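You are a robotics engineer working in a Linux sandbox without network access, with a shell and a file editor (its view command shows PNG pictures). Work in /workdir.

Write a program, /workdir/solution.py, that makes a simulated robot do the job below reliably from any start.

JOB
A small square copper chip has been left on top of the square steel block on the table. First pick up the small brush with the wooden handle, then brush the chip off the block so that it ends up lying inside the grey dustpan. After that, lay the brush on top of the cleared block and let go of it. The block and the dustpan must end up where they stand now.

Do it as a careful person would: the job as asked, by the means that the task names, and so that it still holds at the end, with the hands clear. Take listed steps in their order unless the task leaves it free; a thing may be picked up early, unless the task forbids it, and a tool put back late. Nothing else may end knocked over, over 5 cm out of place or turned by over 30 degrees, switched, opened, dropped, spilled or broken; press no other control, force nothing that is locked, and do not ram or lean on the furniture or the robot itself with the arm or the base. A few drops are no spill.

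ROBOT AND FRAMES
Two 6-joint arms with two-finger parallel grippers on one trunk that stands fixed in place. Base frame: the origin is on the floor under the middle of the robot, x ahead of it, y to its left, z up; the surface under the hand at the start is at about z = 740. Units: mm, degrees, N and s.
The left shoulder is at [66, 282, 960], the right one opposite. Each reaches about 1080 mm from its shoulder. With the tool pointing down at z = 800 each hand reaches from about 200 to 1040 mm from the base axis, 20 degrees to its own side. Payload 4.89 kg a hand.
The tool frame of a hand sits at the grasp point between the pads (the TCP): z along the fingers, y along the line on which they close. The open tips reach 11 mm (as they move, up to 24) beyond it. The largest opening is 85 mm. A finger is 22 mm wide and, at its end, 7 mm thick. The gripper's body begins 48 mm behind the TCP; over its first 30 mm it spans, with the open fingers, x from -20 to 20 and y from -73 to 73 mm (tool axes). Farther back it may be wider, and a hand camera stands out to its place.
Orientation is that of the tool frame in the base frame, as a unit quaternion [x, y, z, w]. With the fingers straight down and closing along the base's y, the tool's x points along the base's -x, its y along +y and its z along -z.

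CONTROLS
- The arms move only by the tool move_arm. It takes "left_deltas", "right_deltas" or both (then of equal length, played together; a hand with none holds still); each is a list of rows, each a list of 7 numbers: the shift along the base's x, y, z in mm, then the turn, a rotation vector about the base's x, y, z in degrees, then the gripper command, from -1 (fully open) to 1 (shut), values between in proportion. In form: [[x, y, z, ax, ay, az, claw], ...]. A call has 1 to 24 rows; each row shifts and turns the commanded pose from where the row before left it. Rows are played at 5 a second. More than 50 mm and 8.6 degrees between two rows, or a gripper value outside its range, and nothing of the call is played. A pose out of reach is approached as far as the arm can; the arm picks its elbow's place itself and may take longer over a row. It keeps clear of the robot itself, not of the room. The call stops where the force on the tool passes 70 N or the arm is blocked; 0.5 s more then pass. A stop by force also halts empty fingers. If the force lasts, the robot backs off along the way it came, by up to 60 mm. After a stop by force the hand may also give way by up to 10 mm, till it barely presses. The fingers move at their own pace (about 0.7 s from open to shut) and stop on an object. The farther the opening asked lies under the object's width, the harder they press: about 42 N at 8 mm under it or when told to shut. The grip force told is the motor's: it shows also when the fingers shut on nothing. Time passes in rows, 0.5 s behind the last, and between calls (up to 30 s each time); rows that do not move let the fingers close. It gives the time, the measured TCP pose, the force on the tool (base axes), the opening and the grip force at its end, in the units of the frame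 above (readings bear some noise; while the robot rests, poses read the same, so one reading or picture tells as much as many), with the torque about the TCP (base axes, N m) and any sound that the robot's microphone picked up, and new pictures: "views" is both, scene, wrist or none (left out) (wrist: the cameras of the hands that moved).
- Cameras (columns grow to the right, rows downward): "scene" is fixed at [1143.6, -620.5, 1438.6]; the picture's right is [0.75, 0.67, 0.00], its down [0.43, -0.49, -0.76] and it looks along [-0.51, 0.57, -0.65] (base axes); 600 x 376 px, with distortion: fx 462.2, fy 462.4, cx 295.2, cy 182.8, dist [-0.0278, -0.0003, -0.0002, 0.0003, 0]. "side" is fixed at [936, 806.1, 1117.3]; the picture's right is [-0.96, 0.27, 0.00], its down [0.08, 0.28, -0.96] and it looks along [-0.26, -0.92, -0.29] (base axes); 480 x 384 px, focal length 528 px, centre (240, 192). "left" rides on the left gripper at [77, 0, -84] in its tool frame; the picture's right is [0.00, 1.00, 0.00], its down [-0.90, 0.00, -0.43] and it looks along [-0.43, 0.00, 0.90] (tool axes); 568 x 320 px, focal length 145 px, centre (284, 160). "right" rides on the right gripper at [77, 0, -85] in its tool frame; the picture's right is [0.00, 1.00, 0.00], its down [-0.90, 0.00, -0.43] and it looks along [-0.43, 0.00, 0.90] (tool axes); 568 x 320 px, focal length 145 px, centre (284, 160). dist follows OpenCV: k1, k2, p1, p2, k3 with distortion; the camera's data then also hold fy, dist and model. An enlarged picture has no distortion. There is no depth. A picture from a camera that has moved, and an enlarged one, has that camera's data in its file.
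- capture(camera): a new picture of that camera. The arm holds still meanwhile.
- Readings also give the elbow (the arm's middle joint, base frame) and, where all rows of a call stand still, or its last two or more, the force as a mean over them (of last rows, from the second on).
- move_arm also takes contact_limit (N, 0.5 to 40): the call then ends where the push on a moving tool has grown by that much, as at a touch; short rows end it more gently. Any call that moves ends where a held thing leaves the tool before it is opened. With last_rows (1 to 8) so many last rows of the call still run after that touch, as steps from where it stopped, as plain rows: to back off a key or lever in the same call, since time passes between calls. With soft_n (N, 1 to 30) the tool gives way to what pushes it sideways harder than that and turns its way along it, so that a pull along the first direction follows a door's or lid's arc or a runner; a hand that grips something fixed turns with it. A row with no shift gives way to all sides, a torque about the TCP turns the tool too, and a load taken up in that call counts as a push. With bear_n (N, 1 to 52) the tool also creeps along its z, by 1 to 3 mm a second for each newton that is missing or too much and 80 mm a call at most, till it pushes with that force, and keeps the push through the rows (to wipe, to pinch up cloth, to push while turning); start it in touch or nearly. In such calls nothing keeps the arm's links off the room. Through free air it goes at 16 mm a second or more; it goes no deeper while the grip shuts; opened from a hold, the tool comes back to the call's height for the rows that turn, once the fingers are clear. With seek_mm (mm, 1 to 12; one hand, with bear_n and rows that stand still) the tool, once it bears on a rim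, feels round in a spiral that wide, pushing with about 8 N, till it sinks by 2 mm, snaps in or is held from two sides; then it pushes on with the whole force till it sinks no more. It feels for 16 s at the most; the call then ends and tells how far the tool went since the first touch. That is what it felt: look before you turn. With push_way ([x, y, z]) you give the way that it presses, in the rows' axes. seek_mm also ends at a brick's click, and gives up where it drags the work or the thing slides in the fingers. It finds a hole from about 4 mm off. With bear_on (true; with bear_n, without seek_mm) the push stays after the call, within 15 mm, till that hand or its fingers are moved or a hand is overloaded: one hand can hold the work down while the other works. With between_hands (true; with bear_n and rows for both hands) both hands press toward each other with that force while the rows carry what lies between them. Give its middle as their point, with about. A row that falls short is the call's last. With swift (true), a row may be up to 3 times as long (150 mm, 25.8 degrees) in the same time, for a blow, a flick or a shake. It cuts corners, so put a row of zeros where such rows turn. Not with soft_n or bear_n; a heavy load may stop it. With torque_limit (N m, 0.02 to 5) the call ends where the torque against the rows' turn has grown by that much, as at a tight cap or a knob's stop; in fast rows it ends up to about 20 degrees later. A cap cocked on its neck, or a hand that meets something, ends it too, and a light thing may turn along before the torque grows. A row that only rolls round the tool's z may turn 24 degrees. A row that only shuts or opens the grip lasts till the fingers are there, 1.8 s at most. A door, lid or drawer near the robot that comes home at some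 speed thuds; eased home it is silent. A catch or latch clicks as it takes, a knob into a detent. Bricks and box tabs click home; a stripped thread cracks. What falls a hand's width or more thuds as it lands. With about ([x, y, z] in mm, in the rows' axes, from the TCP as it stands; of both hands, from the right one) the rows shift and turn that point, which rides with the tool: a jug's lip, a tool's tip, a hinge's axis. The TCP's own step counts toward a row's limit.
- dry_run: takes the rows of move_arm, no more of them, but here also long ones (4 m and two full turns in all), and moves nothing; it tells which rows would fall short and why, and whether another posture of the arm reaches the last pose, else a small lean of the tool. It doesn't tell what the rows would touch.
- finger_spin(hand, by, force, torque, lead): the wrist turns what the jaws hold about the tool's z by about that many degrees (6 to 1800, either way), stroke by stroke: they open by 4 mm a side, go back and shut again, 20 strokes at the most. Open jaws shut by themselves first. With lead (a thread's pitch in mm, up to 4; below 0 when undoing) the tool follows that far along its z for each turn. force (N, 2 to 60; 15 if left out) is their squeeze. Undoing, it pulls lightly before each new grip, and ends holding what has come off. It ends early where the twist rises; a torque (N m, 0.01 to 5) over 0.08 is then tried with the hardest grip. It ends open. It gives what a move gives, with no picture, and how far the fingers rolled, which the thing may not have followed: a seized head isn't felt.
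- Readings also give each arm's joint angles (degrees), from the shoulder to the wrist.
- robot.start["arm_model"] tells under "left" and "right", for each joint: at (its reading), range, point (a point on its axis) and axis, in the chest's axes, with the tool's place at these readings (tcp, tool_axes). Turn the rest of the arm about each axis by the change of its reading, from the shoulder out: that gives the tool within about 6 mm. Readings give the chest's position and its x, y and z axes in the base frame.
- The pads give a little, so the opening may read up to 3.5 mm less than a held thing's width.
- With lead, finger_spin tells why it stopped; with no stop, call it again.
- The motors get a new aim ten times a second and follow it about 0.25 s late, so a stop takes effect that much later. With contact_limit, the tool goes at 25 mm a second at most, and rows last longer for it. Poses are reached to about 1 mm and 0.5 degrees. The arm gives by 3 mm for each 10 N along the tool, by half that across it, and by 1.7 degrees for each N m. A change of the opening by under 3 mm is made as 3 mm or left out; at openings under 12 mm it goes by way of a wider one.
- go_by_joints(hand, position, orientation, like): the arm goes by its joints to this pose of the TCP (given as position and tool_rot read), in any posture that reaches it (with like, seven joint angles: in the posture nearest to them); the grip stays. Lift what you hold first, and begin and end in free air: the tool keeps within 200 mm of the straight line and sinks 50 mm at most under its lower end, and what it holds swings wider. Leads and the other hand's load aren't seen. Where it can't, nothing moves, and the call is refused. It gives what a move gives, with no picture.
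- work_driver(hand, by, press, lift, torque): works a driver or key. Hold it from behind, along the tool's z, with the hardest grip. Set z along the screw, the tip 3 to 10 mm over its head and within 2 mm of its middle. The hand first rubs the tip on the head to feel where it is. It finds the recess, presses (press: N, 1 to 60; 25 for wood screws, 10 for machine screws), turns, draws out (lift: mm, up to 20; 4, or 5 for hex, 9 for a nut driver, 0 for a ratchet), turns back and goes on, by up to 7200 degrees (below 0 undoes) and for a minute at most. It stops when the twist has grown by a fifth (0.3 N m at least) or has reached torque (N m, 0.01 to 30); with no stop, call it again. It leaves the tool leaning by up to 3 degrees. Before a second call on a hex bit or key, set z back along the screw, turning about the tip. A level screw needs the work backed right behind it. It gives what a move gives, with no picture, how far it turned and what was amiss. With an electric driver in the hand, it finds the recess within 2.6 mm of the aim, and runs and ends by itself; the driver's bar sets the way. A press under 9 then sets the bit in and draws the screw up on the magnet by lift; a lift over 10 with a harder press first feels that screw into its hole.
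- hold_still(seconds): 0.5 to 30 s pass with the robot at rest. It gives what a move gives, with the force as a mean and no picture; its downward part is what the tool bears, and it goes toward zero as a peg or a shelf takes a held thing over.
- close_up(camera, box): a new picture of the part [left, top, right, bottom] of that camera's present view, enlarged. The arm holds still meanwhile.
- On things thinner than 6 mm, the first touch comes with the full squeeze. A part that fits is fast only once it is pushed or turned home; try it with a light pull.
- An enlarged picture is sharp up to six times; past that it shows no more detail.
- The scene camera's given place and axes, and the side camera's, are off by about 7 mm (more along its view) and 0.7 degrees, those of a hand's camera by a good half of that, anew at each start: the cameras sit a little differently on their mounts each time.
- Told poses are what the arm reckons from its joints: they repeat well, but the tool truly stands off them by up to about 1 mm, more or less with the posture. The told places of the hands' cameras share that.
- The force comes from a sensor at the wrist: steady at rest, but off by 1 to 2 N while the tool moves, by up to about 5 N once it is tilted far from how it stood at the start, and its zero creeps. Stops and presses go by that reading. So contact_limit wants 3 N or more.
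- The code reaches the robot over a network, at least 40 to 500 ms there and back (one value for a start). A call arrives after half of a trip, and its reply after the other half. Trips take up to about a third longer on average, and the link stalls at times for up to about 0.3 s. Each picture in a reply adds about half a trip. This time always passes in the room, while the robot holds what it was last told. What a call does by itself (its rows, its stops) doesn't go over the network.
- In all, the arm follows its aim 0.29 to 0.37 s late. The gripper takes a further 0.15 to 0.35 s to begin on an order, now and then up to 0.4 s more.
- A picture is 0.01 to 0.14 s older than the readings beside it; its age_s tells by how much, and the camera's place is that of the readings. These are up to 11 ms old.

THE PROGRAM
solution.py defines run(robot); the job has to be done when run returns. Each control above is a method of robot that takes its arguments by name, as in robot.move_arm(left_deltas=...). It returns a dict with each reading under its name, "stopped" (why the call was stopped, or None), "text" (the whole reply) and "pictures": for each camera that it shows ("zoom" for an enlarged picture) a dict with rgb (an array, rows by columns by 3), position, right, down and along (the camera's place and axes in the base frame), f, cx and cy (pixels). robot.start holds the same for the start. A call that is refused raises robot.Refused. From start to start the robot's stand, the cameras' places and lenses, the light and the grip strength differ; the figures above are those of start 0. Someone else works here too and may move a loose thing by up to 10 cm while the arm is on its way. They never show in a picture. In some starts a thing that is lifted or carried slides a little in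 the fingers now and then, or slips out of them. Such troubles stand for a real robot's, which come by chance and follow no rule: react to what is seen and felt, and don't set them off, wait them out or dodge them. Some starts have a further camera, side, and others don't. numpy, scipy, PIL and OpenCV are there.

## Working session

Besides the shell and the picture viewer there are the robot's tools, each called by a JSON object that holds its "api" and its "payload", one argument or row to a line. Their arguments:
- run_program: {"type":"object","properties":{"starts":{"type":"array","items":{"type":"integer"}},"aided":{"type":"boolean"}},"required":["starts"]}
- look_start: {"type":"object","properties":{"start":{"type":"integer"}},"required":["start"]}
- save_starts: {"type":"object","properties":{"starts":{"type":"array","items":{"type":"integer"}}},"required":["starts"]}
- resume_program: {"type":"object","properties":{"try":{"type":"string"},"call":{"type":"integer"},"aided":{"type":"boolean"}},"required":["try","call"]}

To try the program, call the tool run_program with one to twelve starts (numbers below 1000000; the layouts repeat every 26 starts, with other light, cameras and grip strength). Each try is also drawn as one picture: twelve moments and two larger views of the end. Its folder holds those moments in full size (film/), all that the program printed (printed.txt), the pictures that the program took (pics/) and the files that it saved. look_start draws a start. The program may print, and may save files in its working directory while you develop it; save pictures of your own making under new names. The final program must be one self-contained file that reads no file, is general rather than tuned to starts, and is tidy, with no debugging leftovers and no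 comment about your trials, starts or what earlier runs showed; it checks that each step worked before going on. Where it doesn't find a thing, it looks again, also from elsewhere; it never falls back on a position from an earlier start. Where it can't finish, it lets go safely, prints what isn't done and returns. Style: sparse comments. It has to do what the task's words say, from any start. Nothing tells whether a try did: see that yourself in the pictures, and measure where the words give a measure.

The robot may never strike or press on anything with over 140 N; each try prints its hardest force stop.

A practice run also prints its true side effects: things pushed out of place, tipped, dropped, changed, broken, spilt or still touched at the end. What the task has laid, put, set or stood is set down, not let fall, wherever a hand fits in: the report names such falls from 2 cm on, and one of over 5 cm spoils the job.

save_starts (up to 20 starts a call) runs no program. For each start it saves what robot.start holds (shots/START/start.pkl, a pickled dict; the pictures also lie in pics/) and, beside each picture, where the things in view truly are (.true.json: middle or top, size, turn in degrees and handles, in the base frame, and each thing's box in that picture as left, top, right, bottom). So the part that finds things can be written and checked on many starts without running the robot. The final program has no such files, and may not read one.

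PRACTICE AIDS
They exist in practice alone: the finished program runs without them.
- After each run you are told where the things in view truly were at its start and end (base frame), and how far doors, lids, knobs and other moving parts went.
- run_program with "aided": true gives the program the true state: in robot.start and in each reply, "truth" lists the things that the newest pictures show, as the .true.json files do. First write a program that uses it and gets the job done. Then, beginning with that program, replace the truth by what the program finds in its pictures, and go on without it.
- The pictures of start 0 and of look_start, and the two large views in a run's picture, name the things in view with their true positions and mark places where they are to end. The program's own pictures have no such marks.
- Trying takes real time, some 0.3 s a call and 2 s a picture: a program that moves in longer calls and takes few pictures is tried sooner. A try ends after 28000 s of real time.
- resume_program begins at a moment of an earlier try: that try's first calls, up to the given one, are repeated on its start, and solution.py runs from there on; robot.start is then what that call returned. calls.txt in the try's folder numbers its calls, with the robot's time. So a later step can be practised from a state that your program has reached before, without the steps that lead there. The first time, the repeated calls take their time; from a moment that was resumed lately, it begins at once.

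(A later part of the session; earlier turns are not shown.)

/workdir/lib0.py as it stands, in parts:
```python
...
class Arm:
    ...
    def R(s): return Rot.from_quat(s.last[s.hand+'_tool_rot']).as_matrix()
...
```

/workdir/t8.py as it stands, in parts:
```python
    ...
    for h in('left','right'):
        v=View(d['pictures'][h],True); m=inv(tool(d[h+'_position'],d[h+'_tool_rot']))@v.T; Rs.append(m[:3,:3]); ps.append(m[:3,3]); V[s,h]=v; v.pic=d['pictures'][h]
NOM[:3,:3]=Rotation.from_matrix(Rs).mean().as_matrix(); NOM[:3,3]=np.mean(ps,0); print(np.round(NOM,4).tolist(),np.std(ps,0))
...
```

```bash
cd /workdir && cp src/a_vision.py src/old_vision.txt && cat > src/a_vision.py <<'E'
"""Brush a chip off a bench block into a dustpan, then lay the brush on the block.

The left hand takes the brush. The right hand slides the pan up to the block and
tips its lip to just under the block's top, so that the chip is brushed straight
across into it. The pan then goes back and the brush is laid down.
"""
from collections import namedtuple

import cv2
import numpy as np
from scipy.spatial.transform import Rotation

# Sizes in mm. Each thing's frame has its origin on its underside and z up.
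TABLE = 740.0
BLOCK_HALF, BLOCK_HIGH, BASE_HALF, BASE_HIGH = 50.0, 30.0, 60.0, 10.0
BLOCK_TOP = TABLE + BLOCK_HIGH
CHIP_HALF, CHIP_HIGH = 15.0, 7.0
# Pan: origin in the middle of the lip, x out of its mouth. Floor: height by depth.
PAN_LONG, PAN_HALF, PAN_HIGH = 218.5, 122.5, 50.0
PAN_FLOOR = ((-5, 0, 40, 43, 52), (0, 0.5, 8, 8, 4.5))
PAN_GRIP = (-303.5, 0.0, 50.0)
# Brush: origin under its middle, x toward the head.
BRUSH_AXIS = 11.0
BRUSH_TIP, BRUSH_GRIP = (82.0, 0.0, 0.0), (-35.0, 0.0, BRUSH_AXIS)


# ---------------------------------------------------------------- geometry

def pose(place=(0, 0, 0), yaw=0.0, pitch=0.0):
    """A 4x4 pose; a positive pitch dips its x axis."""
    T = np.eye(4)
    T[:3, :3] = Rotation.from_euler("ZY", [yaw, pitch], degrees=True).as_matrix()
    T[:3, 3] = place
    return T


def nudge(step):
    T = np.eye(4)
    T[:3, :3] = Rotation.from_rotvec(step[3:], degrees=True).as_matrix()
    T[:3, 3] = step[:3]
    return T


def at(T, points):
    return np.asarray(points, float) @ T[:3, :3].T + T[:3, 3]


def inv(T):
    return np.linalg.inv(T)


def raised(T, by):
    return pose((0, 0, by)) @ T


def yaw_of(T):
    return float(np.degrees(np.arctan2(T[1, 0], T[0, 0])))


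def pitch_of(T):
    return float(-np.degrees(np.arcsin(np.clip(T[2, 0], -1, 1))))


def turn_of(R):
    return Rotation.from_matrix(R[:3, :3]).as_rotvec(degrees=True)


def wrap(angle, period=360.0):
    return (angle + period / 2) % period - period / 2


def apart(A, B):
    return float(np.linalg.norm(A[:2, 3] - B[:2, 3]))


def alike(A, B, mm, degrees):
    return apart(A, B) < mm and abs(wrap(yaw_of(A) - yaw_of(B))) < degrees


def levelled(T, z=TABLE):
    return pose((T[0, 3], T[1, 3], z), yaw_of(T))


def slab(x0, x1, half, z0, z1, corner=0.0):
    rim = [(x, s * (half - corner)) for x in (x0, x1) for s in (-1, 1)]
    rim += [(x, s * half) for x in (x0 + corner, x1 - corner) for s in (-1, 1)]
    return np.array([(x, y, z) for x, y in rim for z in (z0, z1)], float)


def rod(*rings):
    turn = np.linspace(0, 2 * np.pi, 16, endpoint=False)
    return np.array([(x, r * np.cos(a), z + r * np.sin(a)) for x, z, r in rings for a in turn])


def hulls(view, parts, T):
    """For each convex part: its outline's corners, their pixels, edge normals and lengths."""
    for part in parts:
        uv = view.project(at(T, part))
        order = cv2.convexHull(uv.astype(np.float32), returnPoints=False)[:, 0]
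        edge = np.roll(uv[order], -1, 0) - uv[order]
        length = np.maximum(np.linalg.norm(edge, axis=1), 1e-6)
        yield part[order], uv[order], edge[:, ::-1] * (1, -1) / length[:, None], length


def solid_outline(view, parts, T):
    """Points on the silhouette of convex parts (their own frame), with pixel normals."""
    shapes = list(hulls(view, parts, T))
    points, normals = [], []
    for own, (corners, _, normal, length) in enumerate(shapes):
        ends = np.cumsum(length)
        run = np.arange(1.0, ends[-1], max(2.0, ends[-1] / 600))
        side = np.searchsorted(ends, run)
        share = (1 - (ends[side] - run) / length[side])[:, None]
        P = corners[side] * (1 - share) + np.roll(corners, -1, 0)[side] * share
        uv = view.project(at(T, P))
        free = np.ones(len(P), bool)
        for other, (_, rim, outward, _) in enumerate(shapes):
            if other != own:
                free &= ((uv[:, None] - rim) * outward).sum(2).max(1) > 0.5
        points.append(P[free])
        normals.append(normal[side][free])
    return np.vstack(points), np.vstack(normals)


def wire_outline(view, wires, T):
    """The same for straight edges, given clockwise for one half of a symmetric thing."""
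    wires = np.concatenate([wires, wires[:, ::-1] * (1, -1, 1)])
    share = np.linspace(0.15, 0.85, 10)[None, :, None]
    edge = np.diff(view.project(at(T, wires)), axis=1)[:, 0]
    normal = edge[:, ::-1] * (1, -1) / np.linalg.norm(edge, axis=1)[:, None]
    points = wires[:, :1] * (1 - share) + wires[:, 1:] * share
    return points.reshape(-1, 3), np.repeat(normal, share.size, 0)


# shade: the map in which the thing stands out. pattern: (map, sign, x0, x1, y0, y1)
# patches at the height level, which repeat after a turn by period.
Shape = namedtuple("Shape", "name outline parts shade pattern level period",
                   defaults=((), 0.0, 360))

BRUSH = Shape(
    "brush", solid_outline,
    [np.vstack([slab(28, 85, 9, 13, 19, 1), slab(29.3, 83.7, 7.7, 11.5, 20.5, 1)]),
     slab(36, BRUSH_TIP[0], 6.5, 0, 12),
     rod((15, BRUSH_AXIS, 7), (28, BRUSH_AXIS, 7)),
     rod((-85, BRUSH_AXIS, 7), (-83, BRUSH_AXIS, 9), (13, BRUSH_AXIS, 9), (15, BRUSH_AXIS, 7))],
    "warm",
    [("wood", 1, -78, -30, -5, 5), ("wood", 1, -30, 30, -5, 5), ("wood", 1, 30, 78, -5, 5),
     ("wood", -1, -85, 85, 20, 30), ("wood", -1, -85, 85, -30, -20),
     ("wood", -1, 95, 135, -12, 12), ("wood", -1, -135, -95, -12, 12)],
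    13.0, 180)
BLOCK = Shape(
    "block", solid_outline,
    [np.vstack([slab(-BASE_HALF, BASE_HALF, BASE_HALF, 3, 7, 5),
                slab(-57, 57, 57, 0, BASE_HIGH, 5)]),
     slab(-BLOCK_HALF, BLOCK_HALF, BLOCK_HALF, BASE_HIGH, BLOCK_HIGH)],
    "dark",
    [("thing", 1, 0, 56, -56, 56), ("thing", 1, -56, 0, -56, 56),
     ("thing", 1, -56, 56, 0, 56), ("thing", 1, -56, 56, -56, 0),
     ("thing", -1, 72, 92, -60, 60), ("thing", -1, -92, -72, -60, 60),
     ("thing", -1, -60, 60, 72, 92), ("thing", -1, -60, 60, -92, -72)],
    12.0, 90)
PAN = Shape(
    "dustpan", solid_outline,
    [np.array([(x, s * y, z) for s in (-1, 1) for x, y, z in (
        (0, 120, 0.5), (-11, PAN_HALF, 0), (-11, PAN_HALF, 4), (-168, PAN_HALF, PAN_HIGH),
        (-PAN_LONG, PAN_HALF, PAN_HIGH), (-PAN_LONG, PAN_HALF, 0))], float),
     rod((-PAN_LONG, 44, 10), (-285, 49, 11), (-335, 53, 9.5), (-343, 54, 4))],
    "dark",
    [("black", 1, -34, -6, 0, 105), ("black", 1, -34, -6, -105, 0),
     ("black", -1, -110, -50, -70, 70), ("thing", 1, -180, -50, -110, 110),
     ("thing", -1, 5, 20, -120, 120),
     ("thing", -1, -30, 0, 135, 160), ("thing", -1, -30, 0, -160, -135)],
    4.0)
# Edges of the fully open gripper that its own camera sees (tool frame).
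GRIPPER = Shape(
    "gripper", wire_outline,
    np.array([[(9.2, -53.6, -27.0), (9.2, -53.6, -5.0)],
              [(9.4, -48.4, 5.3), (9.4, -41.9, 5.3)],
              [(9.4, -41.9, 5.3), (-9.4, -41.9, 5.3)],
              [(-9.4, -41.9, 5.3), (-9.4, -41.9, -28.0)],
              [(20.15, -26.75, -73.0), (20.15, -38.9, -58.7)],
              [(20.15, -31.55, -50.3), (20.15, -20.3, -63.5)],
              [(15.15, -13.0, -55.0), (15.15, -6.7, -55.0)],
              [(15.15, -6.7, -55.0), (15.15, 0.0, -57.0)]]),
    "dark")


# ---------------------------------------------------------------- seeing

class View:
    """A picture, its camera, and maps of it that are scaled by the table's colour."""

    HAND = np.array([(70, 320), (150, 243), (205, 220), (212, 172),
                     (356, 172), (363, 220), (418, 243), (498, 320)])
    WORK = (450.0, 1200.0, -650.0, 650.0)

    def __init__(self, picture, hand_camera=None):
        """hand_camera: the pose of the hand's camera that took the picture, if one did."""
        self.on_hand = hand_camera is not None
        self.T = hand_camera if self.on_hand else self.told(picture)
        self.focal = np.array([picture["f"], picture.get("fy", picture["f"])], float)
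        self.centre = np.array([picture["cx"], picture["cy"]], float) - 0.5
        self.dist = np.array(picture.get("dist", np.zeros(5)), float)
        rgb = cv2.GaussianBlur(np.asarray(picture["rgb"], np.float32), (0, 0), 0.6)
        self.clear = np.ones(rgb.shape[:2], np.float32)
        if self.on_hand:
            cv2.fillPoly(self.clear, [self.HAND], 0)
        r, g, b = (rgb / self.table_colour(rgb)).transpose(2, 0, 1)
        light = (r + g + b) / 3
        wood = np.clip(((r - b) / (r + b + 0.15) - 0.12) / 0.12, 0, 1)
        self.maps = {
            "dark": -light, "warm": r - b, "red": r - g, "wood": wood,
            "copper": np.clip((r - g - 0.07) / 0.08, 0, 1),
            "thing": np.maximum(np.clip((0.84 - light) / 0.14, 0, 1), wood),
            "black": np.clip((0.50 - light) / 0.14, 0, 1)}

    @staticmethod
    def told(picture):
        T = np.eye(4)
        T[:3] = np.column_stack([picture[k] for k in ("right", "down", "along", "position")])
        return T

    @staticmethod
    def grid(area, step, z):
        x, y = np.meshgrid(np.arange(area[0], area[1], step), np.arange(area[2], area[3], step))
        return np.stack([x, y, np.full(x.shape, z)], -1)

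    @staticmethod
    def sample(image, uv):
        return cv2.remap(image, uv.astype(np.float32), None, cv2.INTER_LINEAR)

    def table_colour(self, rgb):
        uv = self.project(self.grid((620, 1100, -450, 450), 8, TABLE))
        colours = self.sample(rgb, uv)[self.sample(self.clear, uv) > 0.99]
        if len(colours) < 50:
            colours = rgb.reshape(-1, 3)
        light = colours.sum(1)
        return np.maximum(np.median(colours[light >= np.median(light)], axis=0), 20)

    def project(self, points):
        p = (np.asarray(points, float) - self.T[:3, 3]) @ self.T[:3, :3]
        x, y = (np.clip(p[..., k] / np.maximum(p[..., 2], 1.0), -30, 30) for k in (0, 1))
        k1, k2, p1, p2, k3 = self.dist
        r2 = np.minimum(x * x + y * y, 1.5)
        gain = 1 + r2 * (k1 + r2 * (k2 + r2 * k3))
        bent = np.stack([x * gain + 2 * p1 * x * y + p2 * (r2 + 2 * x * x),
                         y * gain + 2 * p2 * x * y + p1 * (r2 + 2 * y * y)], -1)
        return bent * self.focal + self.centre

    def hide(self, shape, T):
        """Leave the pixels of this thing out of later searches."""
        for _, rim, _, _ in hulls(self, shape.parts, T):
            rim = [np.round(rim).astype(np.int32)]
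            cv2.fillPoly(self.clear, rim, 0)
            cv2.polylines(self.clear, rim, True, 0, 5)


def search(view, shape, z, near=None, step=3.0):
    """The best matches of a shape's pattern in the picture as seen from above."""
    x0, x1, y0, y1 = area = View.WORK if near is None else (
        near[0, 3] - 300, near[0, 3] + 300, near[1, 3] - 300, near[1, 3] + 300)
    middle = ((x0 + x1) / 2, (y0 + y1) / 2, z)
    half = np.hypot(x1 - x0, y1 - y0) / 2
    uv = view.project(view.grid(area, step, z + shape.level))
    seen = view.sample(view.clear, uv)
    above = {name: view.sample(view.maps[name], uv) * seen for name, *_ in shape.pattern}
    above["seen"] = seen
    size, pad = int(2 * half / step), int(200 / step)
    found = []
    for yaw in np.arange(0, shape.period, 6.0):
        T = pose(middle, yaw) @ pose((-half, -half, 0))
        warp = np.column_stack([T[:2, :2], (T[:2, 3] - (x0, y0)) / step])
        sums = {name: cv2.integral(np.pad(cv2.warpAffine(
            image, warp, (size, size), flags=cv2.WARP_INVERSE_MAP | cv2.INTER_LINEAR), pad),
            sdepth=cv2.CV_32F) for name, image in above.items()}
        scores = []
        for name, sign, *box in shape.pattern:
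            a, b, c, d = (pad + int(round(v / step + 0.5)) for v in box)
            total, weight = (S[d:d + size:2, b:b + size:2] - S[c:c + size:2, b:b + size:2]
                             - S[d:d + size:2, a:a + size:2] + S[c:c + size:2, a:a + size:2]
                             for S in (sums[name], sums["seen"]))
            doubt = 0.15 * ((b - a) * (d - c) - weight) + 1e-3
            share = (total + 0.5 * doubt) / (weight + doubt)
            scores.append(share if sign > 0 else 1 - share)
        score = (np.min(scores, 0) + np.mean(scores, 0)) / 2
        row, col = np.unravel_index(score.argmax(), score.shape)
        found.append((float(score[row, col]), T @ pose((2 * col * step, 2 * row * step, 0))))
    best = []
    for score, T in sorted(found, key=lambda item: -item[0]):
        if score > 0.55 and all(apart(T, other) > 40 for other in best):
            best.append(T)
    return best[:3]


def edges(view, shape, T, reach, masked):
    """Silhouette points with normals, the picture's edges along these, and which were met."""
    P, normal = shape.outline(view, shape.parts, T)
    if not len(P):
        return P, normal, normal, np.zeros(0, bool), np.zeros(0, bool)
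    uv = view.project(at(T, P))
    t = np.arange(-reach - 1.5, reach + 1.6, 0.5)
    line = uv[:, None] + normal[:, None] * t[None, :, None]
    visible = view.sample(view.clear if masked else np.ones_like(view.clear), line).min(1) > 0.99
    profile = view.sample(view.maps[shape.shade], line)
    drop = profile[:, :-2] - profile[:, 2:]
    t = t[1:-1]
    peak = (drop[:, 1:-1] >= drop[:, :-2]) & (drop[:, 1:-1] >= drop[:, 2:])
    k = (drop[:, 1:-1] * peak * np.exp(-0.5 * (t[1:-1] / reach) ** 2)).argmax(1) + 1
    rows = np.arange(len(P))
    a, b, c = drop[rows, k - 1], drop[rows, k], drop[rows, k + 1]
    offset = t[k] + 0.5 * np.clip((c - a) / np.maximum(2 * (2 * b - a - c), 1e-6), -0.5, 0.5)
    hit = visible & peak[rows, k - 1] & (b > 0.03)
    return P, normal, uv + normal * offset[:, None], visible, hit


# How far a guess may be off along and about its own axes (mm, degrees).
FLAT = (30, 30, 0.01, 0.01, 0.01, 10)
LEANING = (30, 30, 20, 0.01, 10, 10)
IN_JAWS = (15, 2, 5, 0.01, 6, 1)
FROM_AFAR = (30, 30, 20, 0.01, 0.01, 10)
ON_MOUNT = (30, 30, 30, 0.5, 0.5, 0.5)


def fit(views, shape, guess, spread, reaches=(10, 6, 4, 2.5, 2, 2), masked=True):
    """Fit the silhouette to the pictures' edges. Gives the pose and the share that matches."""
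    x, prior = np.zeros(6), 1 / np.array(spread, float)
    for reach in reaches:
        seen = [(view, *edges(view, shape, guess @ nudge(x), reach, masked)) for view in views]
        if sum(hit.sum() for *_, hit in seen) < 20:
            return guess, 0.0

        def misses(step):
            T = guess @ nudge(step)
            return np.concatenate([((view.project(at(T, P[hit])) - uv[hit]) * n[hit]).sum(1)
                                   for view, P, n, uv, _, hit in seen])

        miss = misses(x)
        J = np.column_stack([(misses(x + 0.1 * e) - miss) / 0.1 for e in np.eye(6)])
        for scale in (1.0, 0.6, 0.35, 0.25):
            w = 1 / (1 + (miss / (scale * reach)) ** 2)
            move = np.linalg.solve(J.T @ (J * w[:, None]) + np.diag(prior ** 2),
                                   -J.T @ (w * miss) - prior ** 2 * x)
            x, miss = x + move, miss + J @ move
    visible = np.concatenate([v for *_, v, _ in seen])
    match = np.clip(1.8 - np.abs(miss), 0, 1).sum()
    return guess @ nudge(x), float(match / (visible.sum() + 0.3 * (~visible).sum()))


def best_fit(views, shape, guesses, spread, **how):
    return max((fit(views, shape, guess, spread, **how) for guess in guesses),
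               key=lambda result: result[1])


def lengthwise(T, shifts=(0, -12, 12, -24, 24)):
    return [T @ pose((x, 0, 0)) for x in shifts]


def neck_contrast(view, T):
    """How much less like wood the brush is where its ferrule should be than opposite it."""
    x = np.linspace(-80, 80, 161)
    P = np.stack(np.broadcast_arrays(x[None], np.array([-4, 0, 4])[:, None], 16), -1)
    red = view.sample(view.maps["red"], view.project(at(T, P))).mean(0)
    return float(red[abs(x + 21) < 7].mean() - red[abs(x - 21) < 7].mean())


def find(view, shape, near=None, z=TABLE):
    """Pose of a thing that lies flat at this height, or None."""
    spread = FLAT if view.on_hand else FROM_AFAR
    guesses = search(view, shape, z, near) + ([] if near is None else [levelled(near, z)])
    if not guesses:
        return None
    T, _ = best_fit([view], shape, [g for T in guesses for g in lengthwise(T, (0, -12, 12))], spread)
    T, share = best_fit([view], shape, lengthwise(levelled(T, z)), spread)
    if shape is BRUSH and neck_contrast(view, T) < 0:
        T, share = best_fit([view], shape, lengthwise(levelled(T, z) @ pose(yaw=180)), spread)
    return levelled(T, z) if share > 0.5 else None


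def find_mount(picture, tool):
    """The true place of a hand's camera in the tool frame, from the open gripper's outline."""
    view = View(picture, View.told(picture))
    guesses = [tool @ pose((x, y, z)) for x in (-4, 4) for y in (-3, 3) for z in (0, 10)]
    T, share = best_fit([view], GRIPPER, guesses, ON_MOUNT, masked=False)
    return inv(T) @ view.T if share > 0.7 else None


def find_chip(view, ground, step=1.5):
    """Middle of the chip's underside, or None. ground gives the height under points."""
    P = view.grid(View.WORK, step, 0.0)
    P[..., 2] = ground(P)
    uv = view.project(P + (0, 0, CHIP_HIGH / 2))
    seen = view.sample(view.clear, uv)
    copper = view.sample(view.maps["copper"], uv) * seen

    def mean(image, mm):
        return cv2.blur(image, (2 * int(mm / step / 2) + 1,) * 2)

    core, close, wide = mean(copper, 21), mean(copper, 48), mean(copper, 72)
    around = (wide * 72 ** 2 - close * 48 ** 2) / (72 ** 2 - 48 ** 2)
    score = np.minimum(core, 2.2 * close) - 3 * around - 4 * (1 - mean(seen, 39))
    row, col = np.unravel_index(score.argmax(), score.shape)
    if score[row, col] < 0.55:
        return None
    place = P[row, col]
    for _ in range(3):
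        weight = copper * (np.linalg.norm(P[..., :2] - place[:2], axis=2) < 2 * CHIP_HALF)
        place = np.tensordot(weight, P, 2) / weight.sum()
    return place
E
cat > tl.py <<'E'
import pickle,json,glob,time,sys
exec(open('src/a_vision.py').read())
np.set_printoptions(precision=2,suppress=True,linewidth=170)
SH={'brush':BRUSH,'block':BLOCK,'pan':PAN}
def truths(K):
    o={}
    b=K.get('bra')
    if b: o['brush']=pose((*b['centre'][:2],740),b['yaw']+90)
    b=K.get('ste')
    if b: o['block']=pose((*b['centre'][:2],740),b['yaw'])
    b=K.get('dusT')
    if b: o['pan']=pose((*b['top'][:2],740),b['yaw'])@pose((133.5,0,0))
    b=K.get('cop')
    if b: o['chip']=np.array(b['centre'])
    return o
def tool(p,q):
    T=np.eye(4); T[:3,:3]=Rotation.from_quat(q).as_matrix(); T[:3,3]=p; return T
def load(s):
    d=pickle.load(open(f'shots/{s}/start.pkl','rb')); K={}
    for f in glob.glob(f'shots/{s}/pics/*.true.json'):
        for t in json.load(open(f))['things']: K[t['name'][:3]+('T' if 'top' in t else '')]=t
    return d,truths(K)
def rel(T,G):
    D=inv(G)@T
    return np.r_[D[:3,3],wrap(yaw_of(D),360),pitch_of(D)]
def draw(view,pic,shape,T,scale=4):
    im=cv2.resize(pic['rgb'],None,fx=scale,fy=scale,interpolation=cv2.INTER_CUBIC)
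    P,n=shape.outline(view,shape.parts,T); uv=(view.project(at(T,P))+.5)*scale-.5
    for u,v in uv: cv2.circle(im,(int(round(u)),int(round(v))),1,(0,0,255),-1)
    lo=np.maximum(uv.min(0)-30,0).astype(int);hi=(uv.max(0)+30).astype(int)
    return im[lo[1]:hi[1],lo[0]:hi[0],::-1]
E
cat > t1.py <<'E'
exec(open('tl.py').read())
S,X,NOM=pickle.load(open('hand.pkl','rb'))
def one(s):
    d,G=load(s); line=f'{s:2d}'; t0=time.time(); M={}
    for h in('left','right'):
        T=tool(d[h+'_position'],d[h+'_tool_rot']); M[h]=find_mount(d['pictures'][h],T)
        if M[h] is None: line+=' NOMOUNT'; continue
        D=inv(NOM@nudge(X[s,h]))@M[h]; line+=' m%.1f/%.2f'%(np.linalg.norm(D[:3,3]),np.linalg.norm(turn_of(D)))
    for cam in('scene','side','left','right'):
        if cam not in d['pictures']: line+=' '*40; continue
        v=View(d['pictures'][cam],tool(d[cam+'_position'],d[cam+'_tool_rot'])@M[cam] if cam in M else None); line+=' |'+cam[:2]
        for n,sh in SH.items():
            T=find(v,sh)
            line+=' %s:'%n[:2]+('   --   ' if T is None else '%3.0f %4.0f'%(apart(T,G[n]),wrap(yaw_of(T)-yaw_of(G[n]),90 if n=='block' else 360)))
    return line+' %.1fs'%(time.time()-t0)
if __name__=='__main__':
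    from multiprocessing import Pool
    cv2.setNumThreads(1)
    for l in Pool(4).imap(one,range(int(sys.argv[1]),int(sys.argv[2]))): print(l)
E
nproc; OMP_NUM_THREADS=1 OPENBLAS_NUM_THREADS=1 python3 t1.py 0 40
```

```text
2
 0 m0.2/0.11 m0.1/0.06 |sc br: 15    0 bl: 21   -0 pa: 19   -1 |si br:  6    1 bl:  6    0 pa: 17    0 |le br:   --    bl:  2    0 pa:  3   -0 |ri br:  9   -0 bl:  5    0 pa:   --    14.3s
 1 m0.2/0.16 m0.1/0.06 |sc br: 29   -0 bl: 25   -0 pa: 23   -0 |si br: 41    1 bl: 15    0 pa: 14    0 |le br:   --    bl:  4    1 pa:  6   -0 |ri br:  8    0 bl:  3   -0 pa:   --    15.6s
 2 m0.1/0.08 m0.1/0.07 |sc br: 16   -1 bl: 15   -1 pa: 14   -1 |si br:  3    0 bl:   --    pa: 22    0 |le br:   --    bl:  5    1 pa:  3    0 |ri br:  8   -0 bl:  3   -0 pa:   --    14.5s
 3 m0.2/0.10 m0.1/0.04 |sc br:  9    0 bl: 10   -0 pa:  8   -0 |si br: 18   -0 bl: 13   -0 pa: 14   -0 |le br:   --    bl:  1    0 pa:  1   -0 |ri br:  8   -1 bl:   --    pa:   --    15.3s
 4 m0.3/0.21 m0.1/0.04 |sc br:  5   -0 bl:  8   -0 pa: 14   -0 |si br:  3    1 bl:  6    0 pa: 10    0 |le br:   --    bl:  5    0 pa:  4   -0 |ri br:  6   -0 bl:  2   -1 pa:  3   -3 15.2s
 5 m0.1/0.03 m0.4/0.31 |sc br:  4    1 bl: 11    1 pa: 28    1 |si br:  9   -0 bl: 13   -0 pa: 10    0 |le br:  4   -0 bl:  4   -0 pa:  1    0 |ri br: 10   -0 bl:   --    pa:   --    15.5s
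 6 m0.1/0.09 m0.2/0.15 |sc br: 12   -0 bl: 11   -0 pa:  8   -1 |si br: 20    1 bl:   --    pa: 26    0 |le br:   --    bl:  1    1 pa:  2   -0 |ri br:  7   -1 bl:  2   -0 pa:   --    15.2s
 7 m0.1/0.08 m0.3/0.28 |sc br: 13    0 bl: 11   -0 pa:  9   -0 |si br: 10   -1 bl: 22   -0 pa: 25   -1 |le br:   --    bl:  2    0 pa:  1    0 |ri br:  5   -1 bl:  1   -0 pa:   --    15.3s
 8 m0.2/0.18 m0.0/0.05 |sc br: 15   -0 bl: 20   -0 pa: 26   -0 |si br: 23   -0 bl:551    3 pa: 14   -0 |le br:   --    bl:  1    0 pa:  4   -0 |ri br:  4   -0 bl:  2   -0 pa:   --    16.2s
 9 m0.2/0.11 m0.2/0.12 |sc br:  7    0 bl:  6    0 pa:  9   -0 |si br: 24    0 bl:  5   -0 pa:  8   -0 |le br:   --    bl:  4    0 pa:  5   -0 |ri br:  7   -2 bl:   --    pa:   --    15.6s
10 m0.3/0.20 m0.2/0.17 |sc br:  5    0 bl:  4    1 pa:  2    0 |si br:  7   -0 bl:   --    pa: 24    0 |le br:   --    bl:  5   -0 pa:  6   -0 |ri br: 13   -1 bl:  5   -1 pa:   --    16.1s
11 m0.0/0.04 m0.1/0.05 |sc br: 15    1 bl: 18    0 pa: 21    1 |si br:  8    0 bl:   --    pa:  7    0 |le br:   --    bl:  3   -0 pa:  2    0 |ri br:  8   -0 bl:  4    0 pa:   --    16.6s
12 m0.1/0.08 m0.2/0.08 |sc br: 12   -1 bl:  9   -1 pa:  8   -1 |si br: 13    0 bl: 21   -0 pa: 22   -0 |le br:   --    bl:  4    0 pa:  3   -0 |ri br:  7    0 bl:   --    pa:   --    15.8s
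13 m0.1/0.05 m0.1/0.05 |sc br:  4    0 bl:  8    0 pa: 14   -0 |si br: 14   -0 bl:  9    0 pa:  5   -0 |le br:   --    bl:   --    pa:287  180 |ri br:  9    0 bl:  6    0 pa:   --    16.2s
14 m0.1/0.06 m0.1/0.03 |sc br: 14   -1 bl: 16   -1 pa: 27   -1 |si br: 15   -0 bl:  9   -0 pa:  9   -0 |le br:   --    bl:  2    1 pa:  6   -0 |ri br:  7   -0 bl:  3   -0 pa:   --    15.9s
15 m0.1/0.06 m0.1/0.05 |sc br:  3    0 bl:  3    0 pa:  4   -0 |si br: 15    0 bl:  7    0 pa:  4   -0 |le br:   --    bl:   --    pa:   --    |ri br:  8   -0 bl:  4   -0 pa:   --    16.0s
16 m0.0/0.01 m0.1/0.04 |sc br:  2    0 bl:  8   -0 pa:  8   -0 |si br:  2    0 bl: 10   -0 pa: 13   -0 |le br:   --    bl:   --    pa:  7   -0 |ri br:  5    0 bl:  2   -0 pa:  1   -2 12.3s
17 m0.0/0.03 m0.1/0.05 |sc br:  8    1 bl:  6    1 pa:  4    0 |si br:  5    1 bl:  4    0 pa:  3    0 |le br:   --    bl:  5   -0 pa:  5   -0 |ri br:  7   -1 bl:   --    pa:   --    15.5s
18 m0.1/0.04 m0.1/0.03 |sc br: 15   -0 bl: 12   -0 pa: 11   -1 |si br:  8    2 bl:142    5 pa: 15    1 |le br:  3    1 bl:  3    0 pa:  2   -0 |ri br: 11   -0 bl:  6   -0 pa:  7   -2 13.0s
19 m0.0/0.03 m0.2/0.07 |sc br: 15   -0 bl: 19   -0 pa: 19   -0 |si br:  4    1 bl:161    6 pa: 25    0 |le br:   --    bl:  3    0 pa:  3   -0 |ri br:  2   -0 bl:   --    pa:   --    15.1s
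20 m0.1/0.05 m0.0/0.04 |sc br: 21    0 bl: 23    0 pa: 21    0 |si br: 15   -0 bl: 19   -0 pa: 15   -1 |le br:   --    bl:  5    0 pa:  6   -0 |ri br:  5   -0 bl:  2   -0 pa:   --    15.6s
21 m0.0/0.04 m0.1/0.09 |sc br: 15    1 bl: 12    0 pa: 11    0 |si br: 11   -1 bl: 24   -0 pa: 20   -0 |le br:   --    bl:  5   -0 pa:  5    0 |ri br:  9   -0 bl:  3   -0 pa:   --    16.0s
22 m0.1/0.04 m0.0/0.02 |sc br: 16   -0 bl: 10   -1 pa:  7   -1 |si br:  6   -0 bl:  6   -0 pa:  4   -0 |le br:   --    bl:   --    pa:   --    |ri br:  8   -0 bl:   --    pa:   --    15.2s
23 m0.1/0.05 m0.1/0.06 |sc br: 13    1 bl:  7    0 pa:  8    0 |si br:  7    0 bl:  6    0 pa:  6    0 |le br:   --    bl:  3    0 pa:  3   -0 |ri br:  8   -0 bl:  3    0 pa:   --    15.6s
24 m0.1/0.06 m0.1/0.04 |sc br: 10    1 bl:  6    1 pa:  7   -0 |si br:  8    0 bl: 10    0 pa: 33    0 |le br:   --    bl:   --    pa:   --    |ri br: 11   -0 bl:   --    pa:   --    14.1s
25 m0.1/0.09 m0.2/0.12 |sc br:  8    0 bl:  6    0 pa:  4   -0 |si br: 30   -0 bl: 61   -0 pa: 10   -0 |le br:   --    bl:   --    pa: 14   -0 |ri br:  8   -1 bl:  4   -0 pa:   --    14.5s
26 m0.0/0.01 m0.1/0.03 |sc br: 35   -0 bl: 36   -0 pa: 33   -1 |si br: 18   -1 bl: 13   -0 pa: 13   -0 |le br:   --    bl:  5    0 pa:  6    0 |ri br:  7   -0 bl:  3    0 pa:163   87 13.4s
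27 m0.1/0.05 m0.0/0.02 |sc br:  9    0 bl: 12    0 pa: 21    0 |si br:  9    1 bl: 20    0 pa: 16    0 |le br:   --    bl:  4   -0 pa:  3   -0 |ri br: 11   -1 bl:  8    1 pa:   --    14.7s
28 m0.1/0.06 m0.1/0.03 |sc br: 19    0 bl: 23    0 pa: 20   -0 |si br:  8   -0 bl:  4    0 pa: 13    0 |le br:  1    0 bl:  2    0 pa:  2   -0 |ri br: 11   -0 bl:  4   -0 pa:  3   -2 12.0s
29 m0.0/0.04 m0.1/0.06 |sc br:  8    1 bl:  7    0 pa:  7    0 |si br:  9    0 bl: 23   -0 pa: 16   -0 |le br:   --    bl:  6   -0 pa:  5   -0 |ri br:  5   -0 bl:  2   -0 pa:  2   -1 11.8s
30 m0.1/0.07 m0.1/0.04 |sc br: 10    0 bl: 14   -0 pa: 16   -0 |si br:  5    0 bl:720   32 pa: 16    0 |le br:  4    0 bl:  3   -0 pa:  2    0 |ri br:  7    0 bl:  4    0 pa:   --    12.2s
31 m0.1/0.04 m0.1/0.05 |sc br:  3   -0 bl: 12   -0 pa:  6   -0 |si br: 15   -0 bl:  7    0 pa:  3   -0 |le br:  4   -0 bl:  4    0 pa:  4   -0 |ri br:  7   -0 bl:  3    0 pa:   --    12.3s
32 m0.1/0.04 m0.0/0.02 |sc br: 11    0 bl: 15    1 pa: 16    0 |si br:  6    0 bl:   --    pa: 10    0 |le br:   --    bl:   --    pa:  8   -0 |ri br: 13   -0 bl:  8   -0 pa:   --    13.1s
33 m0.1/0.07 m0.0/0.04 |sc br: 10    0 bl: 12    0 pa: 20    0 |si br: 28    0 bl: 17    0 pa: 20    0 |le br:   --    bl:  6    0 pa:  5   -0 |ri br:  7   -0 bl:   --    pa:   --    16.2s
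34 m0.0/0.03 m0.1/0.06 |sc br:  6   -1 bl: 10   -1 pa:  6   -1 |si br:  6    0 bl: 14   -0 pa: 13   -0 |le br:   --    bl:  5    0 pa:  3    0 |ri br: 12   -1 bl:  7   -0 pa:   --    17.7s
35 m0.1/0.07 m0.1/0.06 |sc br:  8    0 bl: 10    0 pa:  7    0 |si br: 17    0 bl:   --    pa: 13   -0 |le br:   --    bl:  4   -0 pa:  5   -0 |ri br:  5    0 bl:  3    0 pa:   --    15.1s
36 m0.1/0.04 m0.1/0.05 |sc br: 11    1 bl: 13    0 pa: 18    0 |si br: 19    0 bl: 18   -0 pa: 12   -0 |le br:   --    bl:  4    0 pa:  5   -0 |ri br: 13   -1 bl:   --    pa:   --    14.3s
37 m0.0/0.02 m0.0/0.03 |sc br:  9   -0 bl:  6    0 pa:  7   -0 |si br:  6    0 bl:  4   -0 pa:  4   -0 |le br:   --    bl:  4    0 pa:  4   -0 |ri br:  4   -0 bl:  2    0 pa:   --    12.9s
38 m0.0/0.02 m0.0/0.03 |sc br: 15    0 bl: 15    0 pa: 11   -0 |si br: 23   -1 bl: 16   -1 pa: 12   -1 |le br:   --    bl:   --    pa:  3   -0 |ri br:  9   -1 bl:  6   -0 pa:   --    12.7s
39 m0.1/0.06 m0.1/0.05 |sc br: 13   -1 bl:  8   -0 pa:  7   -1 |si br:  5    0 bl:  9   -0 pa:  8   -0 |le br:   --    bl:  2    0 pa:  7   -1 |ri br:  9    0 bl:  5    0 pa:  5   -3 11.6s
```

```bash
cd /workdir && cat > t3.py <<'E'
exec(open('tl.py').read())
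from collections import defaultdict
def ground(block,pan):
    def g(P):
        b=at(inv(block),P); q=at(inv(levelled(pan)),P); d=-q[...,0]
        z=np.where((d>0)&(d<PAN_LONG)&(abs(q[...,1])<PAN_HALF),pan[2,3]-d*pan[2,0]+np.interp(d,*PAN_FLOOR),TABLE)
        return np.where(abs(b[...,:2]).max(-1)<BLOCK_HALF,BLOCK_TOP,z)
    return g
R=defaultdict(list)
for s in range(12):
    L=pickle.load(open(f'runs/013_start{s}/log.pkl','rb')); d,G0=load(s); n=0
    M={h:find_mount(d['pictures'][h],tool(d[h+'_position'],d[h+'_tool_rot'])) for h in('left','right')}
    H=None; Hp=None; pan=G0['pan']; print('start',s)
    for e in L:
        tag,cam,pic,K=e[:4]; G=truths(K); T=tool(*(e[4:6] if cam=='left' else e[6:8])); v=View(pic,T@M[cam])
        if tag=='pre': tag+=str(n); n+=1
        if tag in('pre1','pre3'):
            B=find(v,BRUSH,G['brush']@pose((20,15,0),8)); R['brush',tag].append(rel(B,G['brush']) if B is not None else np.full(5,99))
        if tag in('lift','look','flat'):
            if H is not None: v.hide(BRUSH,T@H)
            B=find(v,BLOCK,G['block']@pose((20,25,0),3)); R['block',tag].append(rel(B,G['block']) if B is not None else np.full(5,99))
        if tag=='ppre':
            B=find(v,PAN,G['pan']@pose((20,25,0),3)); R['pan',tag].append(rel(B,G['pan']) if B is not None else np.full(5,99))
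        if cam=='left' and tag in('held','lift','look','down','swept','flat','pushed','over'):
            if H is None: H=inv(T)@G['brush']; H0=None
            B,sh=best_fit([v],BRUSH,[T@H@pose((x,0,0),0,p) for x in(0,-10,10) for p in(0,6)],IN_JAWS,masked=False)
            H=inv(T)@B
            if H0 is None: H0=H; bias=inv(B)@G['brush']
            C=B@bias; b=K['bra']; c=at(C,(0,0,10.3)); R['inhand',tag].append(np.r_[c-b['centre'],pitch_of(C)-b['tilt'],sh])
            slide=np.linalg.norm(at(H,BRUSH_TIP)-at(H0,BRUSH_TIP))
            if slide>2: print('    ',tag,'slide %.1f'%slide,R['inhand',tag][-1])
        if cam=='right' and tag in('pheld','pan'):
            if Hp is None: Hp=inv(T)@G['pan']
            B,sh=best_fit([v],PAN,[T@Hp],LEANING); Hp=inv(T)@B; pan=B
            top=at(B,(-133.5,0,5))
            R['pan',tag].append(np.r_[top-K['dusT']['top'],at(B,(-PAN_LONG,0,0))[2]-740,sh])
            if s<3 or sh<.8: print('    pan lip %.1f heel %.1f pitch %.2f'%(B[2,3],at(B,(-PAN_LONG,0,0))[2],pitch_of(B)),R['pan',tag][-1])
        if tag in('lift','look','swept','flat','pushed','pan','done','over'):
            if cam=='left' and tag!='done': v.hide(BRUSH,T@H)
            elif tag=='done' and cam=='left': v.hide(BRUSH,levelled(G['brush'],770))
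            c=find_chip(v,ground(G['block'],pan)); c2=find_chip(View(e[8]),ground(G['block'],pan))
            R['chip',tag+cam].append(np.full(3,np.nan) if c is None else c+(0,0,3.5)-G['chip']); R['chips',tag+cam].append(np.full(3,np.nan) if c2 is None else c2+(0,0,3.5)-G['chip'])
for k in sorted(R): a=np.array(R[k]); print('  %-20s'%' '.join(k),np.nanmedian(a,0),np.nanstd(a,0),np.nanmax(abs(a),0),'min %.2f'%np.nanmin(a[:,-1]),'miss',np.isnan(a[:,0]).sum(),len(a))
E
python3 t3.py 2>&1 | grep -v Warn
```

```text
start 0
    pan lip 738.9 heel 739.5 pitch 0.18 [-0.14  1.33 -0.73 -0.47  0.87]
    pan lip 738.8 heel 738.2 pitch -0.15 [-0.66  2.14 -1.53 -1.75  0.84]
    pan lip 757.0 heel 738.4 pitch -4.89 [-0.98  2.3  -1.35 -1.58  0.74]
    pan lip 758.7 heel 739.4 pitch -5.08 [ 0.13  1.49 -1.1  -0.62  0.78]
     down slide 7.2 [ 0.58  0.31 -3.07  3.04  0.85]
    pan lip 760.7 heel 738.5 pitch -5.83 [-0.09  2.08 -0.89 -1.49  0.78]
    pan lip 738.9 heel 738.5 pitch -0.11 [-0.91  1.43 -1.33 -1.49  0.81]
    pan lip 739.2 heel 740.3 pitch 0.27 [ 0.35  2.21 -0.13  0.27  0.86]
start 1
    pan lip 739.6 heel 739.7 pitch 0.04 [-0.38  0.89 -0.32 -0.26  0.86]
    pan lip 740.3 heel 739.5 pitch -0.20 [-1.33  1.76 -0.17 -0.47  0.87]
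    pan lip 754.5 heel 739.1 pitch -4.04 [-0.73  1.11 -0.94 -0.92  0.72]
    pan lip 760.3 heel 739.6 pitch -5.42 [-0.11  1.31 -0.35 -0.35  0.73]
    pan lip 764.5 heel 738.8 pitch -6.77 [-0.58  1.11 -1.23 -1.22  0.65]
     down slide 8.6 [ 0.36  1.42 -3.84  3.71  0.86]
    pan lip 761.4 heel 738.8 pitch -5.92 [-1.46  1.75 -0.45 -1.19  0.76]
    pan lip 740.0 heel 739.2 pitch -0.21 [-1.15  1.21 -0.48 -0.79  0.77]
    pan lip 739.3 heel 740.1 pitch 0.19 [-0.21  1.28 -0.22  0.06  0.71]
start 2
    pan lip 742.2 heel 741.5 pitch -0.18 [0.3  0.71 1.77 1.5  0.77]
    pan lip 741.8 heel 741.7 pitch -0.03 [1.29 0.16 1.76 1.71 0.75]
    pan lip 757.2 heel 740.8 pitch -4.31 [0.92 0.69 1.15 0.78 0.76]
    pan lip 763.9 heel 740.9 pitch -6.04 [0.46 0.35 1.82 0.9  0.77]
    pan lip 767.8 heel 740.0 pitch -7.29 [0.44 0.31 0.77 0.03 0.65]
     down slide 7.0 [ 0.46  0.34 -1.98  3.59  0.87]
    pan lip 767.6 heel 740.0 pitch -7.25 [ 0.38  0.63  0.67 -0.02  0.62]
    pan lip 741.4 heel 741.2 pitch -0.06 [1.09 1.12 1.26 1.17 0.76]
    pan lip 741.4 heel 741.6 pitch 0.05 [1.21 0.39 1.54 1.61 0.71]
     over slide 3.3 [ 0.64  1.31 -0.53 -2.25  0.87]
start 3
     lift slide 45.9 [ 2.32 -4.15 38.86 26.78  0.39]
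start 4
    pan lip 740.4 heel 740.3 pitch -0.03 [-0.13  1.31  0.38  0.34  0.77]
    pan lip 741.3 heel 740.2 pitch -0.29 [-0.93  1.59  0.62  0.19  0.76]
    pan lip 750.0 heel 740.9 pitch -2.39 [-1.35 -1.03 -4.59  0.86  0.37]
    pan lip 769.1 heel 739.2 pitch -7.86 [-0.41  1.77  0.82 -0.75  0.68]
     down slide 9.8 [-0.75  0.46 -3.24  5.23  0.86]
     swept slide 10.7 [-0.79 -0.11  0.83  1.8   0.85]
    pan lip 766.1 heel 739.1 pitch -7.09 [-0.62  0.66  0.54 -0.9   0.59]
    pan lip 740.7 heel 740.5 pitch -0.04 [-0.24  1.37  0.57  0.51  0.75]
     flat slide 10.7 [-0.76 -0.    0.8   1.76  0.85]
     pushed slide 10.9 [0.01 0.15 0.74 1.72 0.84]
    pan lip 740.8 heel 740.4 pitch -0.08 [-1.31  1.73  0.57  0.44  0.73]
     over slide 9.9 [0.21 0.42 2.19 1.28 0.82]
start 5
    pan lip 737.0 heel 739.3 pitch 0.61 [-0.44  0.69 -1.56 -0.66  0.79]
    pan lip 756.6 heel 738.1 pitch -4.85 [-1.14  1.41 -1.74 -1.91  0.74]
    pan lip 756.3 heel 738.2 pitch -4.75 [-0.54  1.16 -1.81 -1.83  0.77]
     down slide 10.6 [ 0.18  0.38 -2.83  5.07  0.8 ]
     swept slide 9.0 [ 0.19  0.45 -2.57  4.61  0.8 ]
    pan lip 759.7 heel 738.2 pitch -5.63 [-0.89  1.75 -1.46 -1.77  0.72]
    pan lip 736.6 heel 739.2 pitch 0.70 [-0.98  0.48 -1.81 -0.78  0.77]
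    pan lip 737.1 heel 739.7 pitch 0.68 [-0.06  0.74 -1.31 -0.3   0.78]
start 6
    pan lip 756.1 heel 738.8 pitch -4.54 [ 0.33  0.95 -0.5  -1.21  0.75]
    pan lip 766.4 heel 738.5 pitch -7.34 [-1.24 -0.   -0.73 -1.55  0.75]
    pan lip 766.6 heel 738.8 pitch -7.33 [-0.88  1.13 -0.43 -1.23  0.77]
     down slide 9.0 [-0.01  1.78 -4.09  3.45  0.86]
    pan lip 766.1 heel 738.5 pitch -7.24 [-0.07  1.32 -0.78 -1.46  0.77]
start 7
    pan lip 743.3 heel 741.5 pitch -0.49 [0.7  1.21 2.19 1.46 0.75]
    pan lip 743.8 heel 741.0 pitch -0.73 [-0.66  1.14  2.08  1.    0.71]
    pan lip 760.3 heel 740.1 pitch -5.29 [-0.15  1.99  0.95  0.14  0.74]
    pan lip 761.9 heel 741.3 pitch -5.40 [0.75 1.79 2.29 1.31 0.74]
     down slide 9.5 [-0.24  0.38 -2.27  5.76  0.89]
     swept slide 8.7 [-0.2   0.07 -1.7   5.2   0.9 ]
    pan lip 761.4 heel 741.1 pitch -5.32 [0.19 1.43 1.97 1.11 0.77]
    pan lip 744.2 heel 740.8 pitch -0.90 [-0.55  1.62  2.1   0.77  0.76]
     pushed slide 14.4 [-0.8   0.31  0.82  1.98  0.87]
    pan lip 743.7 heel 741.6 pitch -0.55 [-1.22  1.73  2.42  1.6   0.72]
     over slide 13.0 [-0.61 -0.13  1.2   0.33  0.84]
start 8
    pan lip 757.6 heel 738.6 pitch -5.00 [-1.62  1.64 -1.02 -1.41  0.75]
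    pan lip 757.7 heel 738.4 pitch -5.06 [-1.69  2.03 -1.1  -1.58  0.77]
     down slide 7.6 [-0.61  0.81 -2.81  3.49  0.87]
start 9
    pan lip 754.0 heel 738.7 pitch -4.02 [ 0.34  1.97 -1.39 -1.34  0.71]
    pan lip 759.6 heel 738.4 pitch -5.55 [-0.51  1.46 -1.39 -1.59  0.65]
    pan lip 765.5 heel 738.1 pitch -7.21 [ 0.36  1.37 -1.26 -1.89  0.6 ]
     down slide 13.0 [-0.28  2.21 -3.03  3.25  0.85]
     swept slide 2.8 [-1.34  0.12 -0.73 -0.69  0.84]
    pan lip 762.6 heel 738.3 pitch -6.38 [-0.03  2.3  -1.24 -1.65  0.67]
     flat slide 4.0 [-1.35 -0.24 -0.31  0.56  0.85]
     pushed slide 7.2 [-1.15 -0.45  0.    0.72  0.85]
     over slide 11.1 [-0.63  0.05  0.46 -0.12  0.84]
start 10
    pan lip 754.5 heel 739.2 pitch -4.00 [ 1.09  1.48 -0.85 -0.78  0.76]
    pan lip 758.5 heel 739.1 pitch -5.11 [-0.3   1.43 -1.38 -0.93  0.77]
    pan lip 764.6 heel 739.6 pitch -6.58 [ 0.83  0.72 -0.69 -0.4   0.75]
     down slide 9.2 [ 0.55  0.6  -2.73  4.18  0.88]
    pan lip 763.8 heel 739.8 pitch -6.32 [-0.26  1.53 -0.91 -0.24  0.73]
    pan lip 739.7 heel 739.5 pitch -0.06 [-0.66  0.77 -0.44 -0.53  0.78]
start 11
    pan lip 757.6 heel 739.3 pitch -4.80 [ 0.46  1.41 -0.64 -0.74  0.77]
    pan lip 757.4 heel 739.4 pitch -4.73 [ 0.67  1.8  -0.65 -0.65  0.77]
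     down slide 9.6 [ 0.11  0.92 -3.3   4.56  0.89]
     swept slide 7.5 [ 0.89 -0.16 -0.04  0.96  0.89]
     flat slide 7.0 [ 0.86 -0.11 -0.1   0.48  0.87]
     pushed slide 29.0 [  0.43 -36.96 -25.67  -6.94   0.5 ]
    pan lip 739.6 heel 739.9 pitch 0.08 [-0.02  1.23 -0.25 -0.13  0.77]
     over slide 35.5 [  0.25 -40.86 -18.72  -3.93   0.58]
  block flat           [  2.06   0.17   0.   -89.88   0.  ] [37.5  38.15 38.18 72.8  38.18] [99. 99. 99. 99. 99.] min -0.00 miss 0 11
  block lift           [ 0.52  0.02  0.   -0.06  0.  ] [ 1.56  0.38  0.   24.73  0.  ] [ 4.16  0.74  0.   89.69  0.  ] min -0.00 miss 0 12
  block look           [99. 99. 99. 99. 99.] [0. 0. 0. 0. 0.] [99 99 99 99 99] min 99.00 miss 0 11
  brush pre1           [-1.15 -0.17  0.   -0.08  0.  ] [1.72 0.37 0.   0.11 0.  ] [4.59 0.61 0.   0.28 0.  ] min -0.00 miss 0 12
  brush pre3           [-1.16  0.1   0.   -0.11  0.  ] [1.14 0.4  0.   0.1  0.  ] [3.57 1.14 0.   0.19 0.  ] min -0.00 miss 0 12
  chip doneleft        [ 1.58 -2.01  0.78] [1.15 3.33 1.12] [3.04 6.59 3.58] min -0.51 miss 0 11
  chip doneright       [0.37 2.14 0.78] [0.57 0.7  1.11] [1.07 3.54 3.61] min -0.56 miss 0 11
  chip flatleft        [-0.09 -2.8   0.39] [0.63 3.57 1.62] [1.24 5.85 4.22] min -2.24 miss 1 11
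  chip liftleft        [ 0.51 -0.8   0.5 ] [ 1.38 18.14  8.29] [ 4.88 64.98 29.5 ] min -29.50 miss 0 12
  chip lookleft        [-0.16 -1.08  0.5 ] [0.52 1.27 0.  ] [0.96 2.15 0.5 ] min 0.50 miss 0 11
  chip overleft        [ 2.2  -1.64  0.79] [1.2  2.71 1.1 ] [2.96 5.5  3.57] min -0.51 miss 0 11
  chip panright        [-0.1   3.27 -0.17] [94.41 52.97  9.14] [342.37 181.76  29.5 ] min -29.50 miss 36 72
  chip pushedleft      [-0.31  0.52  0.37] [0.76 1.49 1.34] [1.6  3.37 3.38] min -1.03 miss 3 11
  chip sweptleft       [-0.52 -2.45  0.26] [0.99 3.14 1.97] [3.57 4.85 5.98] min -1.45 miss 0 11
  chips doneleft       [3.53 4.88 0.76] [ 8.82 12.57  1.17] [13.89 29.3   3.72] min -0.62 miss 0 11
  chips doneright      [3.59 4.83 0.76] [ 8.84 12.53  1.17] [13.91 29.22  3.72] min -0.62 miss 0 11
  chips flatleft       [ 2.71  3.79 -0.4 ] [ 9.24 13.46  1.44] [17.13 27.27  3.19] min -3.19 miss 0 11
  chips liftleft       [3.54 5.62 0.5 ] [ 8.73 13.24  0.81] [14.47 29.73  2.44] min -2.44 miss 0 12
  chips lookleft       [3.86 5.23 0.5 ] [ 9.03 13.69  0.89] [14.47 30.2   2.6 ] min -2.60 miss 0 11
  chips overleft       [3.5  4.85 0.76] [ 8.81 12.57  1.17] [13.85 29.33  3.72] min -0.62 miss 0 11
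  chips panright       [3.67 5.04 0.5 ] [ 9.24 13.68  2.3 ] [21.57 33.6  12.88] min -12.88 miss 0 72
  chips pushedleft     [3.3  5.34 0.47] [ 8.99 12.77  1.25] [15.34 28.7   3.57] min -1.08 miss 0 11
  chips sweptleft      [2.58 5.15 1.82] [ 8.75 11.76  2.32] [16.43 23.93  5.92] min -1.79 miss 0 11
  inhand down          [ 0.11  0.6  -3.03  3.71  0.86] [0.43 0.62 0.58 0.87 0.02] [0.75 2.21 4.09 5.76 0.89] min 0.80 miss 0 11
  inhand flat          [ 0.07 -0.11 -0.1   0.48  0.87] [0.62 0.48 0.44 0.82 0.03] [1.35 1.17 0.99 2.2  0.9 ] min 0.83 miss 0 11
  inhand held          [ 0.   0.  -0.7 -0.   0.9] [0.   0.   0.   0.37 0.03] [0.   0.   0.7  1.   0.93] min 0.82 miss 0 12
  inhand lift          [ 0.02 -0.25  0.27 -0.21  0.9 ] [ 0.85  1.14 10.76  7.5   0.14] [ 2.32  4.15 38.86 26.78  0.92] min 0.39 miss 0 12
  inhand look          [ 0.05 -0.04 -0.72 -0.27  0.91] [0.45 0.65 0.48 0.65 0.02] [0.93 1.28 1.48 1.41 0.94] min 0.87 miss 0 11
  inhand over          [-0.16 -0.01 -0.12 -1.85  0.86] [ 0.39 11.79  5.51  1.49  0.08] [ 0.64 40.86 18.72  3.93  0.89] min 0.58 miss 0 11
  inhand pushed        [ 0.04  0.15 -0.66  0.19  0.85] [ 0.58 10.69  7.31  2.35  0.1 ] [ 1.15 36.96 25.67  6.94  0.88] min 0.50 miss 0 11
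  inhand swept         [ 0.08  0.07 -0.43 -0.09  0.87] [0.62 0.21 0.92 2.02 0.03] [1.34 0.45 2.57 5.2  0.9 ] min 0.80 miss 0 11
  pan pan              [-0.25  1.39 -0.51 -0.63  0.77] [0.79 0.58 1.2  0.95 0.08] [2.43 2.3  4.59 1.91 0.87] min 0.37 miss 0 72
  pan pheld            [-0.13  1.21 -0.33 -0.33  0.85] [0.37 0.46 1.1  0.84 0.04] [0.73 1.9  2.19 1.5  0.87] min 0.75 miss 0 11
  pan ppre             [1.74 0.17 0.   0.04 0.  ] [1.22 0.8  0.   0.14 0.  ] [4.45 1.31 0.   0.23 0.  ] min -0.00 miss 0 11
```

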